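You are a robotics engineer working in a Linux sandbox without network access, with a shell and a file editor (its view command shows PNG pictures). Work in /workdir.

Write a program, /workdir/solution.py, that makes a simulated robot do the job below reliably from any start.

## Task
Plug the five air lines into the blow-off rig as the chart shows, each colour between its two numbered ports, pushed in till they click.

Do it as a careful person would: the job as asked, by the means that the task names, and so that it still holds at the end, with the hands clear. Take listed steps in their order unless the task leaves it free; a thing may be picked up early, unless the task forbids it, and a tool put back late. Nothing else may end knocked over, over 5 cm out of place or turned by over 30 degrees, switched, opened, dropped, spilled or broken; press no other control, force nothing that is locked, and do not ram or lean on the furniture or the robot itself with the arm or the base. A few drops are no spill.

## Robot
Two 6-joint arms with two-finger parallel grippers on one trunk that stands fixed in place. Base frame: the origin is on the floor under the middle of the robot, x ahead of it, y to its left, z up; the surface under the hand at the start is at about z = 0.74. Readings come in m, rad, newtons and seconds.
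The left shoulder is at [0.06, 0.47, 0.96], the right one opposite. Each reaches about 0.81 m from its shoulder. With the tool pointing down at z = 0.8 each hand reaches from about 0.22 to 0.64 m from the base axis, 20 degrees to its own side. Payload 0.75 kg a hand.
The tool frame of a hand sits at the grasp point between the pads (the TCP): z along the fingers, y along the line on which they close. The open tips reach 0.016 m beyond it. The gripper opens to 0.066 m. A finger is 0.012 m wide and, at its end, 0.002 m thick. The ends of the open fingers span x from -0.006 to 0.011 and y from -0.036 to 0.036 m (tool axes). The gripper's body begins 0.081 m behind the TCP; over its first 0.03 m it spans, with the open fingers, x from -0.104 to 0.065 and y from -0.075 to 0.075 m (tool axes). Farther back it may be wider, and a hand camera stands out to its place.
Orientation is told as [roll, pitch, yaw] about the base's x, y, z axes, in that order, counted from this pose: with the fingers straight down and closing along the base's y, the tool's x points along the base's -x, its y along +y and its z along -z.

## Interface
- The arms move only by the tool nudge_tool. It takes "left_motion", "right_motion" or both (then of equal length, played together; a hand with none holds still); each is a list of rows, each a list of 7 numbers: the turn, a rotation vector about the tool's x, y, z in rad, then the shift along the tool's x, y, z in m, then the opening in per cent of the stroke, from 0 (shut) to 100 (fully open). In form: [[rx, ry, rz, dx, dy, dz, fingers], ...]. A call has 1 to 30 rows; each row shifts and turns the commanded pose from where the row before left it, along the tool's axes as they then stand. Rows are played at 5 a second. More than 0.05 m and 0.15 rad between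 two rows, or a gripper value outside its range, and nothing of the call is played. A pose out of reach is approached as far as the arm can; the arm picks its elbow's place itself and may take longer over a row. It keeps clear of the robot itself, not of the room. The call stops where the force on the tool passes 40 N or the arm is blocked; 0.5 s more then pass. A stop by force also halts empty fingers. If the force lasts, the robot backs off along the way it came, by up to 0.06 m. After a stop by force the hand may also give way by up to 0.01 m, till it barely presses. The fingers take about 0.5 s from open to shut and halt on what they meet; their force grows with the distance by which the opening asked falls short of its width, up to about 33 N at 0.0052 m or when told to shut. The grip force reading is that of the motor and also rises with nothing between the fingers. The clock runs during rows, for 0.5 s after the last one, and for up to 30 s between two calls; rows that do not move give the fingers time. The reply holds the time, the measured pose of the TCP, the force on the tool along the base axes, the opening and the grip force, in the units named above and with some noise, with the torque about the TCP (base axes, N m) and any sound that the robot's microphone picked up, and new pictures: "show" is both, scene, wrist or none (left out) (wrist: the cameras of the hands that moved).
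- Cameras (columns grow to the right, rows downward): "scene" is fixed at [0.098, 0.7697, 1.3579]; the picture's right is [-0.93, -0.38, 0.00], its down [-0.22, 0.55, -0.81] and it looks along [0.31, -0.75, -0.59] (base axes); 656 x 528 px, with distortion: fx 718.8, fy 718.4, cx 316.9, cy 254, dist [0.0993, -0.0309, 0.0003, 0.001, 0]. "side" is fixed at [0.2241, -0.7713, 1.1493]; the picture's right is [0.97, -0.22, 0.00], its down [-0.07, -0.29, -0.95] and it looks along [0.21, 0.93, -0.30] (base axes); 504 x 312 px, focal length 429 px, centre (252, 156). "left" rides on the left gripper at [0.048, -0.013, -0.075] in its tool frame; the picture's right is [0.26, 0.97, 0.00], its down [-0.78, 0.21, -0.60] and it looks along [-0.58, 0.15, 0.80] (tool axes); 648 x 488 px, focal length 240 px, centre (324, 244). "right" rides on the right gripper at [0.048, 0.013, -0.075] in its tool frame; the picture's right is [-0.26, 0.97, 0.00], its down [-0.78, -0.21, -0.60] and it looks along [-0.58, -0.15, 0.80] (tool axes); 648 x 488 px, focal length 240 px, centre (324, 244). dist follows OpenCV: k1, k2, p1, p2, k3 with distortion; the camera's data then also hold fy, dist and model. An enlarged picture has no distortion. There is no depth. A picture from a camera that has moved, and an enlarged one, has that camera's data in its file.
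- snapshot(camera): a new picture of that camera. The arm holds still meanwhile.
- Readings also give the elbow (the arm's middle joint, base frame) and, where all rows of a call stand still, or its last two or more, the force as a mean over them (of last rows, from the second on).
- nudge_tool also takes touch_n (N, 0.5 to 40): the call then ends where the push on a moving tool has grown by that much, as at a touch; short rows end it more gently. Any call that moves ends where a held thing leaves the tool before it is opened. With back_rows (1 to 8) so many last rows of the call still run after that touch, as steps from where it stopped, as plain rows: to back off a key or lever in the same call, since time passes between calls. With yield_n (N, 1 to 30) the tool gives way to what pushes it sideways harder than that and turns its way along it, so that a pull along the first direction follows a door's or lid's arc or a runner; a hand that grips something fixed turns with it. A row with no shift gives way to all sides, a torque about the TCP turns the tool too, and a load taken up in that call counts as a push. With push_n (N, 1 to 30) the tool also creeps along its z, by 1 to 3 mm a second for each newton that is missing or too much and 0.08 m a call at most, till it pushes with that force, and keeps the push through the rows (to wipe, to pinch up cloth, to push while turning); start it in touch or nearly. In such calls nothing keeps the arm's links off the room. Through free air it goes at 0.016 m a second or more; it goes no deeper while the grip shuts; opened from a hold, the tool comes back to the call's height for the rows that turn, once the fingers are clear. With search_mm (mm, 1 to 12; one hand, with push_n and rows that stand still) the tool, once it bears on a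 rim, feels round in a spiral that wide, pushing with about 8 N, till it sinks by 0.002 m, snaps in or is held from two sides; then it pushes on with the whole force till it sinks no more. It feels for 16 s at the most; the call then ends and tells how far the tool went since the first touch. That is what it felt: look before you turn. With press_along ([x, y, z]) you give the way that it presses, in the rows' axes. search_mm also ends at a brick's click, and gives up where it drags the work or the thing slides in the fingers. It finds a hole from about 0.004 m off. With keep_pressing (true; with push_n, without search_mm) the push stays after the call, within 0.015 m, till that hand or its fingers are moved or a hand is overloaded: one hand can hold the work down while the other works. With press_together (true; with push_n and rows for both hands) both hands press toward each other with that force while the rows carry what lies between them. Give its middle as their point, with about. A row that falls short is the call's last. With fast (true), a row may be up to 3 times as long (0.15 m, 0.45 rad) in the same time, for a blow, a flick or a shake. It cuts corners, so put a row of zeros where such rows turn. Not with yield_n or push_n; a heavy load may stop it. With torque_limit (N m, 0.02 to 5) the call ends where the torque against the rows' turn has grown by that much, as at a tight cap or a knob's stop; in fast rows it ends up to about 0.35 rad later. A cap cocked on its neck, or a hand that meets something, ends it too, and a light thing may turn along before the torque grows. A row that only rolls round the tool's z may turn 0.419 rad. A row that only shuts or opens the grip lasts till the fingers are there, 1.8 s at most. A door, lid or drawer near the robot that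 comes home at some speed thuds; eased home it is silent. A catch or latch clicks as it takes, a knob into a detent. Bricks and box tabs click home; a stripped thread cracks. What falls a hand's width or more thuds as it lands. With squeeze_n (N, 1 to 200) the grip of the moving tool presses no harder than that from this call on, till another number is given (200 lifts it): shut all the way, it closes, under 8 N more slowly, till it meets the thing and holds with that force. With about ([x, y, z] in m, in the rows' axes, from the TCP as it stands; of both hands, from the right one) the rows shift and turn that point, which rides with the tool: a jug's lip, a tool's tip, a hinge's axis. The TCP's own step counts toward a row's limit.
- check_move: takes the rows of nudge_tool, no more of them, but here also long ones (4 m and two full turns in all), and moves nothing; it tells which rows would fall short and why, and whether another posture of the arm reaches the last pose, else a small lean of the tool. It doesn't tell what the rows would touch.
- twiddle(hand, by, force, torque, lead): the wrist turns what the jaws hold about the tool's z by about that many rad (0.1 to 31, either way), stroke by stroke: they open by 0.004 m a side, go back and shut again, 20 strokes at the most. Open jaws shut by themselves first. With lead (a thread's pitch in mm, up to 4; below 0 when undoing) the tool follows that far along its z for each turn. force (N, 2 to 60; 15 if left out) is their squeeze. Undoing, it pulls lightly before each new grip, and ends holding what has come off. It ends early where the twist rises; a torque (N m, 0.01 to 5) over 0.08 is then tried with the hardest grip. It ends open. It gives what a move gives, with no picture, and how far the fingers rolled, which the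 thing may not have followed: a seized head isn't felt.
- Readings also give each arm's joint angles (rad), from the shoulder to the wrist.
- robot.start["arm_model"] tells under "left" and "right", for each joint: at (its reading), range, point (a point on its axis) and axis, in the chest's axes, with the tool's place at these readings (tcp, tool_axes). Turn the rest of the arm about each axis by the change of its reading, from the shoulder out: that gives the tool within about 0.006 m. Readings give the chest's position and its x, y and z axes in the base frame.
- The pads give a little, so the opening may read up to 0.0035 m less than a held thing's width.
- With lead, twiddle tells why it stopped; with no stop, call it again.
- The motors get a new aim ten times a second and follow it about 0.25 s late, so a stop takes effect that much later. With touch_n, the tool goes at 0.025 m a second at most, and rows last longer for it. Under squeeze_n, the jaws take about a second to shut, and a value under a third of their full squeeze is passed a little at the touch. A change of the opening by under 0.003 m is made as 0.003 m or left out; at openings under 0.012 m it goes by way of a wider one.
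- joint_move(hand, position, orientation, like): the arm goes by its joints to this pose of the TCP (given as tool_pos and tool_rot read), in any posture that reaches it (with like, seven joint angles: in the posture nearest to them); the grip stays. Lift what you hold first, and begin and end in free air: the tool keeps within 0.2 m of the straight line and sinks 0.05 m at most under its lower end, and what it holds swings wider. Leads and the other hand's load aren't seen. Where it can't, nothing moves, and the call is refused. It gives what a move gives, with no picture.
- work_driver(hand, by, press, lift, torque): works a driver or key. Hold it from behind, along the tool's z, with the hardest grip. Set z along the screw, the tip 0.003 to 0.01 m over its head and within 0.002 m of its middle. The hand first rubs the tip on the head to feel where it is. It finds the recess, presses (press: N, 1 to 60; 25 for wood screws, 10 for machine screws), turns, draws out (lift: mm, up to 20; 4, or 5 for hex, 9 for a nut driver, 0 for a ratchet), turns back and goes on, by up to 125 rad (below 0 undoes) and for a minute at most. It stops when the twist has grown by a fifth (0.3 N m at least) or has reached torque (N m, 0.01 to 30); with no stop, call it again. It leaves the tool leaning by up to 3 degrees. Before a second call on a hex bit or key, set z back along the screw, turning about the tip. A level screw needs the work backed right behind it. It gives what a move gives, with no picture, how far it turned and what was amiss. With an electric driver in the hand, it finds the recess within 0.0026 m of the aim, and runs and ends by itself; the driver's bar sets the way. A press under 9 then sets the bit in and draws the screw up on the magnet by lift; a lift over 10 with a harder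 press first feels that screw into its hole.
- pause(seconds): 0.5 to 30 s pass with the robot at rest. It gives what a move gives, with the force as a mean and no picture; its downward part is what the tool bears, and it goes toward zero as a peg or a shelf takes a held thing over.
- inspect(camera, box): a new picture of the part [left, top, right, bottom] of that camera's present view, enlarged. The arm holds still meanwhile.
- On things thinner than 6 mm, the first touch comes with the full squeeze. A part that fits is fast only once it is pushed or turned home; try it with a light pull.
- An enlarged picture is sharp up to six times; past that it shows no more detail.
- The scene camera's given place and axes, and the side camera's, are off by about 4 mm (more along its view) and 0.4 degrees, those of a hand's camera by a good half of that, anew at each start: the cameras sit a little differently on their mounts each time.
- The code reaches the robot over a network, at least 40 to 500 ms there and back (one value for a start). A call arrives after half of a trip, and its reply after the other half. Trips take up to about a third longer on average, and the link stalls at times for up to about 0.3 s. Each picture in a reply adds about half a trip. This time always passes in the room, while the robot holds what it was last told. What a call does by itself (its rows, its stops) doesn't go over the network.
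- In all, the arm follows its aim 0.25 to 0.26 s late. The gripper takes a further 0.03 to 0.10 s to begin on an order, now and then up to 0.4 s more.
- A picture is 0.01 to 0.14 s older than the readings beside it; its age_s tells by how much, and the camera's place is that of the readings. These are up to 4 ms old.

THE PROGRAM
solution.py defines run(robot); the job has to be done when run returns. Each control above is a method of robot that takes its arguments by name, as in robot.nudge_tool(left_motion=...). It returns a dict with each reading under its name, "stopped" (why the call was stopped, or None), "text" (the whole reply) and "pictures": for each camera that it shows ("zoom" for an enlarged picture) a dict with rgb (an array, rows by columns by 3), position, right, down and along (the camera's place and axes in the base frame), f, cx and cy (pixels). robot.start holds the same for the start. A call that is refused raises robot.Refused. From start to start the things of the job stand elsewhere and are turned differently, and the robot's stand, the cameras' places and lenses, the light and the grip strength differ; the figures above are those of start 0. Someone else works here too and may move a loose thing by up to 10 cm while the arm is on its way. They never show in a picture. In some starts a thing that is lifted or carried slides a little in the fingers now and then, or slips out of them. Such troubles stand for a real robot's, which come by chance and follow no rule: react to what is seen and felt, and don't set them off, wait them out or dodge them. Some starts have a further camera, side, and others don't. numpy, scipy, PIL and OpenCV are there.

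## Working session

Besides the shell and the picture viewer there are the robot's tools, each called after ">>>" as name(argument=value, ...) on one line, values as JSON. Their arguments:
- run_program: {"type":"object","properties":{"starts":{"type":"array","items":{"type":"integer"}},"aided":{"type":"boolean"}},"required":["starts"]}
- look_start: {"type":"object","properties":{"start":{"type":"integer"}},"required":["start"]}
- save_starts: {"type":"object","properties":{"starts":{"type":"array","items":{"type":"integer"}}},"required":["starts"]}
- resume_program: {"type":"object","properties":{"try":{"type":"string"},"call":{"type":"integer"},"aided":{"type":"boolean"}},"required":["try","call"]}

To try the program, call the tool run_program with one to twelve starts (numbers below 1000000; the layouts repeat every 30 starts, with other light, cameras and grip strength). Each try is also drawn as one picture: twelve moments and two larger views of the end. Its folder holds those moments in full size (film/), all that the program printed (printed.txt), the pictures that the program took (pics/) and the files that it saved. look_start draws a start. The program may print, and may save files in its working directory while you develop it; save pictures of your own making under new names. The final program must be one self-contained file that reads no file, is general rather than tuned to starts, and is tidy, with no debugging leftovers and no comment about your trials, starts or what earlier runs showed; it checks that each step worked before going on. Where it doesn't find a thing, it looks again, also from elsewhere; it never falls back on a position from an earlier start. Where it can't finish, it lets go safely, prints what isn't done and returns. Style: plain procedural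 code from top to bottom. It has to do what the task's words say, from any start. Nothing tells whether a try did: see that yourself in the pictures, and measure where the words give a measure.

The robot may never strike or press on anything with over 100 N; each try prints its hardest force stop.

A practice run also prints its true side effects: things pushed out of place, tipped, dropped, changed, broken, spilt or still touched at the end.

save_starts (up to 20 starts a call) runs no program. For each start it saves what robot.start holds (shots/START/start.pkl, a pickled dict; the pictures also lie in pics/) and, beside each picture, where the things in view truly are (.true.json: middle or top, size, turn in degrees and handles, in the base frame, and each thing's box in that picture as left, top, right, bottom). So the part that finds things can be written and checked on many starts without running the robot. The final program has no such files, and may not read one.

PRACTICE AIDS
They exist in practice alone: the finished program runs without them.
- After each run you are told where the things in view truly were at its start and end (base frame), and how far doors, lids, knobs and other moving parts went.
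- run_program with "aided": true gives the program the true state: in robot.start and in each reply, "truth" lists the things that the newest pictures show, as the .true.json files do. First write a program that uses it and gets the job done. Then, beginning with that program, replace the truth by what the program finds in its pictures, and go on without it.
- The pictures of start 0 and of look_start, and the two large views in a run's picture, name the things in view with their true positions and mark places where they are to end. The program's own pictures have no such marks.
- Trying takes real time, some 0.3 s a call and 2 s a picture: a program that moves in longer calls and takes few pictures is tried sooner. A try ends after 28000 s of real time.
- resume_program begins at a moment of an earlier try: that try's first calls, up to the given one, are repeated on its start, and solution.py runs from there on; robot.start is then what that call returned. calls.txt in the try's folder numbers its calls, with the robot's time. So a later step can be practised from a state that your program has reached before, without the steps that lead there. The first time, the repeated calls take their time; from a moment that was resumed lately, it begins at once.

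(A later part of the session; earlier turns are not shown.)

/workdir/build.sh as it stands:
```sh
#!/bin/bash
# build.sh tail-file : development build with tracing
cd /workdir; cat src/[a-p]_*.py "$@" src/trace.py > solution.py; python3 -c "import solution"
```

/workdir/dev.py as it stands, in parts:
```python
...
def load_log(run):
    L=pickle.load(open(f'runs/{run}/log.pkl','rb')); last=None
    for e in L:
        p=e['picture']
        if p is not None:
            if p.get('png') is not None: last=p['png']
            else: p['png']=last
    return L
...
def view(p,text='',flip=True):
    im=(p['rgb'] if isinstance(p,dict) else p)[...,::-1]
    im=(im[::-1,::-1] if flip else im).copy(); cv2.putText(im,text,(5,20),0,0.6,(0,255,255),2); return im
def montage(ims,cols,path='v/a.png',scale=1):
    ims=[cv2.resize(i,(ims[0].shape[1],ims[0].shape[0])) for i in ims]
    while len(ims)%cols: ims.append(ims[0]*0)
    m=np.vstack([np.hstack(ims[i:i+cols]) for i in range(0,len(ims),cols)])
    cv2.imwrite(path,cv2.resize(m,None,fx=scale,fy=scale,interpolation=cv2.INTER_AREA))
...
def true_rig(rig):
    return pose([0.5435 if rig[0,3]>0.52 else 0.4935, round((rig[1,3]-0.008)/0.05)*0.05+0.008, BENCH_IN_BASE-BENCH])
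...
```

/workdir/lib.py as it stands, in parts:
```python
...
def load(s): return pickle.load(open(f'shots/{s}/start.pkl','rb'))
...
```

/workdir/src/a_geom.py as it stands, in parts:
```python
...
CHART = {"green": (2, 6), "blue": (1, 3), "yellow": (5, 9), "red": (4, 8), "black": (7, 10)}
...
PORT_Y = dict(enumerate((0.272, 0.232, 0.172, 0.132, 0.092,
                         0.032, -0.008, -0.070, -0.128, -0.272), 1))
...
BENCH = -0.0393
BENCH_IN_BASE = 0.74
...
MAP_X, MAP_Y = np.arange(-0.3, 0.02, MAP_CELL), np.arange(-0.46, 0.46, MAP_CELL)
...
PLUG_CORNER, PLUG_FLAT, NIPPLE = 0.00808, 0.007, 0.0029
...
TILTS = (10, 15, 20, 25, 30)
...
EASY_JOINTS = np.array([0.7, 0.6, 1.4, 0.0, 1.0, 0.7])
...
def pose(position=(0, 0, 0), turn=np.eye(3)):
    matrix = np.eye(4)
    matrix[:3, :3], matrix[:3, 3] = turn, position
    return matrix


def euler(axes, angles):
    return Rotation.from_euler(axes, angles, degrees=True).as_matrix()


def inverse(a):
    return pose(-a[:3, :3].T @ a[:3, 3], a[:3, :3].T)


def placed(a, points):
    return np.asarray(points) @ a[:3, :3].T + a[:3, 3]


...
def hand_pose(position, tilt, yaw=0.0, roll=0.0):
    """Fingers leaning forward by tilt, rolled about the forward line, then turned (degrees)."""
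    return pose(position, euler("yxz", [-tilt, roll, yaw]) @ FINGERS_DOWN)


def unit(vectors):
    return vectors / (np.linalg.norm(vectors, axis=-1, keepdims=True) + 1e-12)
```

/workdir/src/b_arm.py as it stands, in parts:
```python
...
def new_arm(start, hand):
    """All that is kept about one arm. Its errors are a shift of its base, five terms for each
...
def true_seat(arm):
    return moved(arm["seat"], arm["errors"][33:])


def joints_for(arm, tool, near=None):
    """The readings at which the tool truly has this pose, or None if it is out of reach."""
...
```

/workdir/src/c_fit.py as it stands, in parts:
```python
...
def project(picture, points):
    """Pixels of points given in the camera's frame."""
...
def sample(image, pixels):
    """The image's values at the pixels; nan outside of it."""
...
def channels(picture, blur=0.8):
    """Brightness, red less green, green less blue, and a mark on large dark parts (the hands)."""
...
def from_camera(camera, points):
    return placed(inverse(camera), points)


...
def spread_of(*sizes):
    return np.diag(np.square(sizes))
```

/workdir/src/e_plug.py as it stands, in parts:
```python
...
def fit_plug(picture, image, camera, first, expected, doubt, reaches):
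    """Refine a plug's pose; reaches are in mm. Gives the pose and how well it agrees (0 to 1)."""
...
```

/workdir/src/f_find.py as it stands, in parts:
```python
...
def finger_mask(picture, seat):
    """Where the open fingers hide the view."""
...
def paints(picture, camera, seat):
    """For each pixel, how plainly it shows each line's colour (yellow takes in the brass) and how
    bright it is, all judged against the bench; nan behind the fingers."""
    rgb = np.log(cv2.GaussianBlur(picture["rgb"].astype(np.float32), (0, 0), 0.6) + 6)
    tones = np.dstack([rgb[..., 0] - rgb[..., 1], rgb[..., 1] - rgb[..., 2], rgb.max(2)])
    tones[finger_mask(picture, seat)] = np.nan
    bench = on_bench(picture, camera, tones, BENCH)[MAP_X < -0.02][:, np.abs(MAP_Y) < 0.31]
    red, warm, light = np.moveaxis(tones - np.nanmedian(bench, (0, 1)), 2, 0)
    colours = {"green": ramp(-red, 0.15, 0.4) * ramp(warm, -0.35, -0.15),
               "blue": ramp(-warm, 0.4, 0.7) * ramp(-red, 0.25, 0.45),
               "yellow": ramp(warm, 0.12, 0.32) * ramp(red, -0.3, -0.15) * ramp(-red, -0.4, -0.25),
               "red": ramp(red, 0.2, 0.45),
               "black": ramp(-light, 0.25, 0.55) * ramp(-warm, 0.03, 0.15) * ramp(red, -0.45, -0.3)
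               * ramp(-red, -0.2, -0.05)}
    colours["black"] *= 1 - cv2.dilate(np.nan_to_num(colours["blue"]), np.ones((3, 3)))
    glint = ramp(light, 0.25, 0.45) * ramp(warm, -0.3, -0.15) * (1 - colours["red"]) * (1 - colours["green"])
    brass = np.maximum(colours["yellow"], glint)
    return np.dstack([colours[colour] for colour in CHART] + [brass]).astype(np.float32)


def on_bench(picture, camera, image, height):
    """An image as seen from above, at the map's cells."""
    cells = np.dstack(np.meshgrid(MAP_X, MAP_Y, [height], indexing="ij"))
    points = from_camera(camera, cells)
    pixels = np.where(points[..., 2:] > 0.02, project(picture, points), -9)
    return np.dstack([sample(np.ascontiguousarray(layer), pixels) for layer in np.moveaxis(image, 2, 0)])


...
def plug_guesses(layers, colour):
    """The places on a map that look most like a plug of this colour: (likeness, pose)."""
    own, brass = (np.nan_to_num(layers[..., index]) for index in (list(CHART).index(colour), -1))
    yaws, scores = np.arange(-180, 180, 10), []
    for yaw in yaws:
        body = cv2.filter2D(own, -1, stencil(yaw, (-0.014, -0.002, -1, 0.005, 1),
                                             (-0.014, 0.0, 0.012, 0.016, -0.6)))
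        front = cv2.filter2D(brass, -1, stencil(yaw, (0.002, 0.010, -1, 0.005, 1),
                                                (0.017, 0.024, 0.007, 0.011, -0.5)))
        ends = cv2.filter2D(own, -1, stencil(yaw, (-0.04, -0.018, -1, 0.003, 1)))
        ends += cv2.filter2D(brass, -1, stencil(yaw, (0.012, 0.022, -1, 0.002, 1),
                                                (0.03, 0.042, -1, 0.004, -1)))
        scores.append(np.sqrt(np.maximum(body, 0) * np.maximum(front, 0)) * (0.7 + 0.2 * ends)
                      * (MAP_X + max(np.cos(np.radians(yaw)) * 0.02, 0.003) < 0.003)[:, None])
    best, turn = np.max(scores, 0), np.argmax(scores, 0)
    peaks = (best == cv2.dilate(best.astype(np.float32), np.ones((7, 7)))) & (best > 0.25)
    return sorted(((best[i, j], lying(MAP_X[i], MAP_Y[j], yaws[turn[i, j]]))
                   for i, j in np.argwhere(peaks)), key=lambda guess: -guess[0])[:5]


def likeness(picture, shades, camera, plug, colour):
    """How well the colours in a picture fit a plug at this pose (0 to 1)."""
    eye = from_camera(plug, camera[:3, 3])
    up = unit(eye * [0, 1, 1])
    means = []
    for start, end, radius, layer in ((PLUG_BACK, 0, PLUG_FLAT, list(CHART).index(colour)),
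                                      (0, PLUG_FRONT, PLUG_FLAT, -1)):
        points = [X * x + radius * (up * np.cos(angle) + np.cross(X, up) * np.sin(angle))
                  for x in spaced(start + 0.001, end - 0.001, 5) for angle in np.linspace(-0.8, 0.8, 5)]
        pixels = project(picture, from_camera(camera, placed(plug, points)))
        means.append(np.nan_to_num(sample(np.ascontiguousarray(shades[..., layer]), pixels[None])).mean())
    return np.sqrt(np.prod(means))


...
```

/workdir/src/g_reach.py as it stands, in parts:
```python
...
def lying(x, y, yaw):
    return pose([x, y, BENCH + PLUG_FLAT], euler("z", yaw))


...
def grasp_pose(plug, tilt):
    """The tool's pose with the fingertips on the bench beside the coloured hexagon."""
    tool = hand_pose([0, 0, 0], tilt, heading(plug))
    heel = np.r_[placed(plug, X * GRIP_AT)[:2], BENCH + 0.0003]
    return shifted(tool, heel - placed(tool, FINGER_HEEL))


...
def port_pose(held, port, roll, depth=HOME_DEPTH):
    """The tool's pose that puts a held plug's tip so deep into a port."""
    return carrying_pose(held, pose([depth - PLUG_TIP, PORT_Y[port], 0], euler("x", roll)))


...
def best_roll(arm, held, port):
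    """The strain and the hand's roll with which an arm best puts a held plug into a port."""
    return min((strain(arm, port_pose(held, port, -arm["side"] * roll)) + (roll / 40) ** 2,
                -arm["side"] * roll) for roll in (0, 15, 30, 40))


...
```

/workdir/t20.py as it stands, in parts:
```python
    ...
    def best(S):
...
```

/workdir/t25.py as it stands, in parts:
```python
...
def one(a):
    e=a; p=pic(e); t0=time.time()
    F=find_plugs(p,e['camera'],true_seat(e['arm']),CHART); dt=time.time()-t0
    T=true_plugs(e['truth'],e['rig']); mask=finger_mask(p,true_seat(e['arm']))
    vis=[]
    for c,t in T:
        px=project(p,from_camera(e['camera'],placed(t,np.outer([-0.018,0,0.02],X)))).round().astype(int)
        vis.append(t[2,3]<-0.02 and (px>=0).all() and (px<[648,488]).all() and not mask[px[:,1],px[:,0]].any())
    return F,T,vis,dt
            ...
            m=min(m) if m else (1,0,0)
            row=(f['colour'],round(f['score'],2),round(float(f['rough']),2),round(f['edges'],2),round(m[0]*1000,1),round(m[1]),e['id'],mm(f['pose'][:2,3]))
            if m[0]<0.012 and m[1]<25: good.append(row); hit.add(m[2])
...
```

```bash
cd /workdir; python3 - <<'E'
p='src/f_find.py'; s=open(p).read()
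s=s[:s.index('def likeness')]
s=s.replace("(best > 0.25)","(best > 0.4)")
s=s.replace('''    return sorted(((best[i, j], lying(MAP_X[i], MAP_Y[j], yaws[turn[i, j]]))
                   for i, j in np.argwhere(peaks)), key=lambda guess: -guess[0])[:5]
''','''    return [lying(MAP_X[i], MAP_Y[j], yaws[turn[i, j]])
            for i, j in sorted(np.argwhere(peaks), key=lambda cell: -best[tuple(cell)])[:8]]
''').replace("look most like a plug of this colour: (likeness, pose)","look most like a plug of this colour")
s+='''def likeness(picture, shades, camera, plugs, colour):
    """How well the colours in a picture fit a plug at each of these poses (1 at best)."""
    up = unit(from_camera(plugs[len(plugs) // 2], camera[:3, 3]) * [0, 1, 1])
    side, views, own = np.cross(X, up), inverse(camera) @ plugs, list(CHART).index(colour)

    def mean(layer, start, end, radius, angles):
        points = np.array([X * x + radius * (up * np.cos(angle) + side * np.sin(angle))
                           for x in np.linspace(start, end, 5) for angle in np.radians(angles)])
        pixels = project(picture, points @ views[:, :3, :3].swapaxes(1, 2) + views[:, None, :3, 3])
        return np.nan_to_num(sample(np.ascontiguousarray(shades[..., layer]), pixels)).mean((1, 2))

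    top, flanks = (-55, -25, 0, 25, 55), (-90, 90)
    hexagons = np.sqrt(mean(own, -0.015, -0.0007, PLUG_FLAT, top) * mean(-1, 0.0007, 0.011, PLUG_FLAT, top))
    ends = mean(-1, 0.014, 0.0235, 0.002, (-30, 30)) + mean(own, -0.032, -0.018, 0.0015, (-30, 30))
    beside = (mean(own, -0.015, 0, 0.0105, flanks) + mean(-1, 0, 0.0116, 0.0105, flanks)
              + mean(-1, 0.018, 0.026, 0.0055, flanks) + mean(own, -0.032, -0.023, 0.006, flanks)
              + mean(-1, 0.03, 0.038, 0.001, flanks))
    return hexagons * (0.6 + 0.2 * ends) - 0.15 * beside


def fit_lying(picture, image, shades, camera, guess, colour):
    """Settle a guess first by the colours and then by the edges. Gives its score and pose."""
    steps = np.mgrid[-0.012:0.0121:0.002, -0.008:0.0081:0.002, -24:25:6].reshape(3, -1).T
    trials = np.tile(np.eye(4), (len(steps), 1, 1))
    trials[:, :2, 3], trials[:, :3, :3] = steps[:, :2], euler("z", steps[:, 2:])
    trials = guess @ trials
    scores = likeness(picture, shades, camera, trials, colour)
    guess, fits = trials[scores.argmax()], []
    if scores.max() < 0.3:
        return 0, guess
    for slip in (0, 0.0025, -0.0025):
        plug, edges = fit_plug(picture, image, camera, guess @ pose(X * slip), guess,
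                               spread_of(0.004, 0.004, 0.0015, 0.06, 0.06, 0.12), (2.5, 2, 1.5, 1, 0.7))
        fits.append((edges * likeness(picture, shades, camera, plug[None], colour)[0], plug))
        if edges > 0.6:
            break
    return max(fits, key=lambda fit: fit[0])


def body_line(plug, start=-0.014, end=0.011):
    return placed(plug, np.outer(np.linspace(start, end, 8), X))[:, :2]


def nearest(points, others):
    return np.linalg.norm(points[:, None] - others, axis=2).min(initial=1)


def distinct(plugs):
    """The best of all findings that take up the same room."""
    kept = []
    for plug in sorted(plugs, key=lambda plug: -plug["score"]):
        if all(nearest(body_line(plug["pose"]), body_line(other["pose"])) > 0.009 for other in kept):
            kept.append(plug)
    return kept


def find_plugs(picture, camera, shades, colours, near=None):
    """The loose plugs of these colours in a picture, or only those near a place."""
    image, layers, found = channels(picture), on_bench(picture, camera, shades, BENCH + 0.01), []
    for colour in colours:
        for guess in plug_guesses(layers, colour):
            if near is not None and np.linalg.norm((guess - near)[:2, 3]) > 0.035:
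                continue
            for turn in (0, 180) if colour == "yellow" else (0,):
                score, plug = fit_lying(picture, image, shades, camera, guess @ pose(turn=euler("z", turn)), colour)
                if score > 0.1:
                    found.append({"colour": colour, "pose": plug, "score": score})
    return distinct(found)
'''
open(p,'w').write(s)
p='t25.py'; s=open(p).read()
s=s.replace("find_plugs(p,e['camera'],true_seat(e['arm']),CHART)","find_plugs(p,e['camera'],paints(p,e['camera'],true_seat(e['arm'])),CHART)")
s=s.replace("round(float(f['rough']),2),round(f['edges'],2)","round(np.degrees(np.arccos(unit(e['camera'][:3,3]-f['pose'][:3,3])[2]))),0")
open(p,'w').write(s)
E
./build.sh exp3.py; OMP_NUM_THREADS=1 python3 t25.py 2 012_start0 012_start10 012_start14 012_start15 | sed 's/np.float64//g;s/np.float32//g'
```

```text
time 3.7156514659219857 349 79 1
green 43 [[0.39, 0.63, 0.71], [18.0, 26.0, 49.5], [0.0, 0.0, 0.0], [0.71, 1.6, 2.59], [0.0, 1.0, 2.0]]
blue 75 [[0.36, 0.56, 0.65], [27.0, 39.0, 52.3], [0.0, 0.0, 0.0], [0.6, 2.1, 3.59], [0.0, 1.0, 3.0]]
yellow 86 [[0.63, 0.74, 0.84], [27.0, 39.0, 47.0], [0.0, 0.0, 0.0], [0.62, 1.4, 1.9], [0.0, 0.0, 3.0]]
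red 67 [[0.52, 0.65, 0.73], [23.3, 36.0, 53.0], [0.0, 0.0, 0.0], [0.6, 1.4, 2.17], [0.0, 1.0, 2.0]]
black 78 [[0.33, 0.57, 0.62], [25.0, 40.0, 49.0], [0.0, 0.0, 0.0], [1.09, 2.6, 8.23], [0.0, 1.0, 2.0]]
BAD
('red', (0.63), 45, 0, (12.3), 1, ('012_start0', 20), [-92.0, -128.5])
('yellow', (0.34), 40, 0, (15.0), 178, ('012_start15', 16), [-49.3, 44.5])
('yellow', (0.33), 46, 0, (30.2), 4, ('012_start0', 12), [10.5, 109.6])
('yellow', (0.32), 40, 0, (14.9), 178, ('012_start15', 2), [-49.1, 44.4])
('yellow', (0.32), 39, 0, (15.6), 178, ('012_start15', 10), [-49.8, 44.8])
('yellow', (0.29), 43, 0, (28.6), 1, ('012_start10', 42), [13.7, 97.9])
('yellow', (0.28), 41, 0, (15.3), 177, ('012_start10', 48), [0.6, 96.5])
('yellow', (0.27), 41, 0, (16.1), 178, ('012_start10', 36), [1.1, 96.6])
('yellow', (0.23), 46, 0, (29.8), 4, ('012_start0', 24), [9.9, 109.8])
('yellow', (0.2), 56, 0, (35.2), 66, ('012_start10', 38), [0.8, 59.0])
('yellow', (0.2), 40, 0, (15.0), 8, ('012_start15', 4), [-50.7, 42.5])
('yellow', (0.18), 40, 0, (16.3), 3, ('012_start15', 22), [-39.7, 57.0])
('yellow', (0.15), 48, 0, (32.4), 164, ('012_start0', 30), [12.8, 110.1])
('yellow', (0.15), 37, 0, (69.1), 6, ('012_start15', 6), [-97.1, 70.2])
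MISS
('red', ('012_start0', 20), [-85.7, -117.9, -32.3], 37)
```

```bash
cd /workdir; cat > t26.py <<'E'
from dev import *
lay=pickle.load(open('layouts.pkl','rb'))
print(sorted((round(true_rig(lay[s][0])[1,3],3)) for s in range(30)))
A=np.array([[t['centre'][0]-true_rig(lay[s][0])[0,3],t['centre'][1]-true_rig(lay[s][0])[1,3],t['centre'][1]] for s in range(30) for t in lay[s][1] if t['name'].endswith('air plug')]); print(A.min(0),A.max(0))
st=pickle.load(open('shots/0/start.pkl','rb'))
arm=new_arm(st,'right'); p=arm['lens']; mask=finger_mask(p,arm['seat'])
img=np.where(mask,0,1).astype(np.float32)[...,None]
ims=[]
for x,z,tilt,yaw in ((-0.145,0.15,12,0),(-0.17,0.2,8,0),(-0.17,0.2,8,15),(-0.17,0.2,8,-15),(-0.15,0.2,4,-12),(-0.18,0.17,12,-12),(-0.19,0.2,12,-12),(-0.14,0.22,0,-12)):
    out=[]
    for rx in (0.5435,0.4935):
        arm['base']=inverse(pose([rx,0,BENCH_IN_BASE-BENCH]))
        for d in (0.04,0.3):
            j=joints_for(arm,hand_pose([x,-d,z],tilt,yaw),EASY_JOINTS); out.append(None if j is None else j[[1,2,4]].round(2).tolist())
    print(x,z,tilt,yaw,out)
    cam=hand_pose([x,0,z],tilt,yaw)@arm['seat']
    v=np.nan_to_num(on_bench(p,cam,img,BENCH+0.01))[...,0]
    cells=np.dstack(np.meshgrid(MAP_X,MAP_Y,[BENCH],indexing='ij')); ang=np.degrees(np.arccos(unit(cam[:3,3]-cells)[...,2]))
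    im=(np.dstack([v*(ang<50),v,v])*200).astype(np.uint8); im[np.abs(MAP_X*100%5)<0.1]=(0,0,255); im[:,np.abs((MAP_Y*100+0.01)%10)<0.1]=(0,0,255)
    ims.append(view(im[...,::-1],f'{x} {z} {tilt} {yaw}'))
montage(ims,4)
print(arm['range'])
E
python3 t26.py
```

```text
[np.float64(-0.092), np.float64(-0.092), np.float64(-0.092), np.float64(-0.042), np.float64(-0.042), np.float64(-0.042), np.float64(-0.042), np.float64(-0.042), np.float64(0.008), np.float64(0.008), np.float64(0.008), np.float64(0.008), np.float64(0.008), np.float64(0.008), np.float64(0.008), np.float64(0.008), np.float64(0.008), np.float64(0.008), np.float64(0.008), np.float64(0.008), np.float64(0.008), np.float64(0.008), np.float64(0.008), np.float64(0.058), np.float64(0.058), np.float64(0.058), np.float64(0.058), np.float64(0.108), np.float64(0.108), np.float64(0.108)]
[-0.1655 -0.303  -0.38  ] [-0.0245  0.304   0.387 ]
-0.145 0.15 12 0 [[0.63, 1.08, 1.31], [0.04, 1.98, 0.94], [0.53, 1.26, 1.26], [-0.08, 2.14, 0.92]]
-0.17 0.2 8 0 [[0.59, 0.98, 1.5], [-0.05, 1.91, 1.16], [0.48, 1.16, 1.43], [-0.18, 2.05, 1.16]]
-0.17 0.2 8 15 [[0.56, 1.02, 1.45], [-0.06, 1.92, 1.15], [0.46, 1.2, 1.39], [-0.19, 2.07, 1.14]]
-0.17 0.2 8 -15 [[0.62, 0.93, 1.55], [-0.03, 1.89, 1.19], [0.51, 1.12, 1.48], [-0.17, 2.04, 1.19]]
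-0.15 0.2 4 -12 [[0.7, 0.77, 1.64], [0.05, 1.79, 1.25], [0.56, 1.02, 1.53], [-0.09, 1.95, 1.23]]
-0.18 0.17 12 -12 [[0.58, 1.11, 1.39], [-0.06, 2.03, 1.03], [0.48, 1.27, 1.35], [-0.18, 2.17, 1.03]]
-0.19 0.2 12 -12 [[0.55, 1.06, 1.47], [-0.12, 2.0, 1.13], [0.45, 1.22, 1.43], [-0.25, 2.13, 1.14]]
-0.14 0.22 0 -12 [[0.83, 0.47, 1.84], [0.1, 1.66, 1.39], [0.62, 0.86, 1.67], [-0.05, 1.83, 1.36]]
[[-3.0543  3.0543]
 [-1.8151  1.2217]
 [ 0.0349  3.1067]
 [-3.0543  3.0543]
 [-1.8326  2.1991]
 [-3.0543  3.0543]]
```

View /workdir/v/a.png

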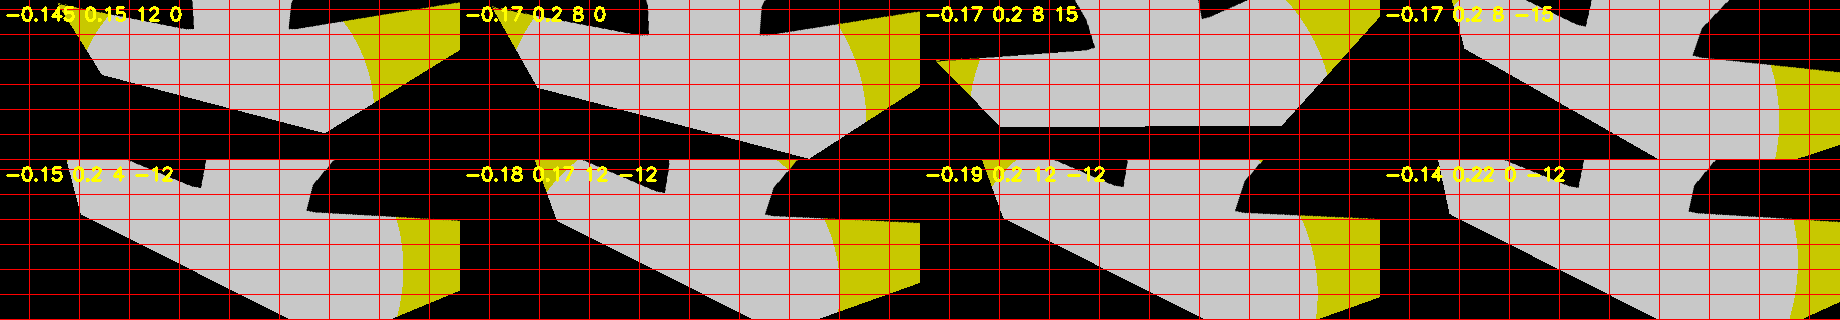

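```bash
cd /workdir; cat > t27.py <<'E'
from dev import *
import json
lay=pickle.load(open('layouts.pkl','rb'))
r=true_rig(lay[0][0])
for t in lay[0][1]:
    if not t['name'].endswith(('plug','line')): print(t['name'],np.round(np.array(t.get('centre',t.get('top',[0,0,0])))-r[:3,3],3),t.get('size'),t.get('yaw'))
st=pickle.load(open('shots/0/start.pkl','rb'))
arm=new_arm(st,'left')
for rx in (0.5435,0.4935):
  for y in (0.06,0.03,0,-0.03,-0.06,-0.09,-0.12):
    arm['base']=inverse(pose([rx,y-PORT_Y[6],BENCH_IN_BASE-BENCH])); out=[]
    for tilt in TILTS:
        held = inverse(grasp_pose(lying(0, 0, 0), tilt)) @ lying(0, 0, 0)
        c,roll=best_roll(arm,held,6); j=joints_for(arm,port_pose(held,6,roll),EASY_JOINTS)
        out.append((tilt,roll,round(float(c),2),None if j is None else round(float(j[2]),2)))
    print(rx,y,out)
E
python3 t27.py
```

```text
bored steel block [-0.201 -0.393 -0.021] [0.042, 0.042, 0.036] -87.0
0.5435 0.06 [(10, -30, 0.58, 1.19), (15, -15, 0.41, 1.07), (20, -15, 0.22, 1.16), (25, -15, 0.14, 1.24), (30, -15, 0.19, 1.31)]
0.5435 0.03 [(10, -30, 0.85, 1.06), (15, -30, 0.64, 1.16), (20, -15, 0.53, 1.0), (25, -15, 0.35, 1.1), (30, -15, 0.2, 1.17)]
0.5435 0 [(10, -30, 1.17, 0.9), (15, -30, 0.94, 1.01), (20, -30, 0.77, 1.1), (25, -15, 0.72, 0.91), (30, -15, 0.54, 1.0)]
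0.5435 -0.03 [(10, -40, 1.62, 0.89), (15, -30, 1.32, 0.82), (20, -30, 1.1, 0.93), (25, -30, 1.08, 1.02), (30, -15, 0.99, 0.77)]
0.5435 -0.06 [(10, -40, 2.08, 0.66), (15, -40, 1.78, 0.81), (20, -30, 1.57, 0.7), (25, -30, 1.35, 0.81), (30, -30, 1.27, 0.89)]
0.5435 -0.09 [(10, -40, inf, None), (15, -40, inf, None), (20, -40, inf, 0.67), (25, -40, 2.15, 0.78), (30, -40, 2.39, 0.85)]
0.5435 -0.12 [(10, -40, inf, None), (15, -40, inf, None), (20, -40, inf, None), (25, -40, inf, None), (30, -40, inf, None)]
0.4935 0.06 [(10, -15, 0.14, 1.24), (15, -15, 0.14, 1.32), (20, 0, 0.11, 1.15), (25, 0, 0.0, 1.23), (30, 0, 0.0, 1.3)]
0.4935 0.03 [(10, -15, 0.36, 1.09), (15, -15, 0.18, 1.18), (20, -15, 0.14, 1.26), (25, -15, 0.14, 1.32), (30, 0, 0.14, 1.13)]
0.4935 0 [(10, -30, 0.57, 1.19), (15, -15, 0.51, 1.01), (20, -15, 0.34, 1.1), (25, -15, 0.2, 1.17), (30, -15, 0.14, 1.23)]
0.4935 -0.03 [(10, -30, 0.89, 1.04), (15, -30, 0.71, 1.13), (20, -15, 0.74, 0.9), (25, -15, 0.57, 0.99), (30, -15, 0.43, 1.06)]
0.4935 -0.06 [(10, -30, 1.29, 0.84), (15, -30, 1.07, 0.94), (20, -30, 0.91, 1.03), (25, -30, 1.06, 1.09), (30, -15, 0.88, 0.83)]
0.4935 -0.09 [(10, -40, 1.74, 0.83), (15, -30, 1.57, 0.7), (20, -30, 1.35, 0.81), (25, -30, 1.19, 0.89), (30, -30, 1.15, 0.94)]
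0.4935 -0.12 [(10, -40, inf, None), (15, -40, 2.04, 0.68), (20, -40, 1.95, 0.78), (25, -40, 2.18, 0.86), (30, -30, 1.63, 0.67)]
```

```bash
cd /workdir; cat > t28.py <<'E'
from dev import *
E=[e for e in load_log('012_start10') if e['tag']=='survey']
def ray(e,u,v):
    p=e['picture']; u,v=647-u/0.9,487-v/0.9
    return e['camera'][:3,3],e['camera'][:3,:3]@unit(np.array([(u-p['cx'])/p['f'],(v-p['cy'])/p['f'],1]))
def tri(*R):
    A=sum(np.eye(3)-np.outer(d,d) for o,d in R); b=sum((np.eye(3)-np.outer(d,d))@o for o,d in R); return np.linalg.solve(A,b)
print('top right',tri(ray(E[0],355,21),ray(E[1],795-583,12)))
print('dot 10',tri(ray(E[0],347,77),ray(E[1],782-583,83)))
print('black bar',tri(ray(E[0],340,152),ray(E[1],785-583,151)))
o,d=ray(E[1],832-583,213); print('bottom',o+d*(BENCH-o[2])/d[2])
print('pipe top',tri(ray(E[1],865-583,173),ray(E[16],865-583,612-439)))
E
python3 t28.py
```

```text
top right [ 0.2907 -0.2001  0.2279]
dot 10 [ 0.2171 -0.1578  0.1492]
black bar [ 0.1704 -0.1339  0.045 ]
bottom [ 0.1035 -0.1919 -0.0393]
pipe top [-0.6756 -0.1187  0.4929]
```

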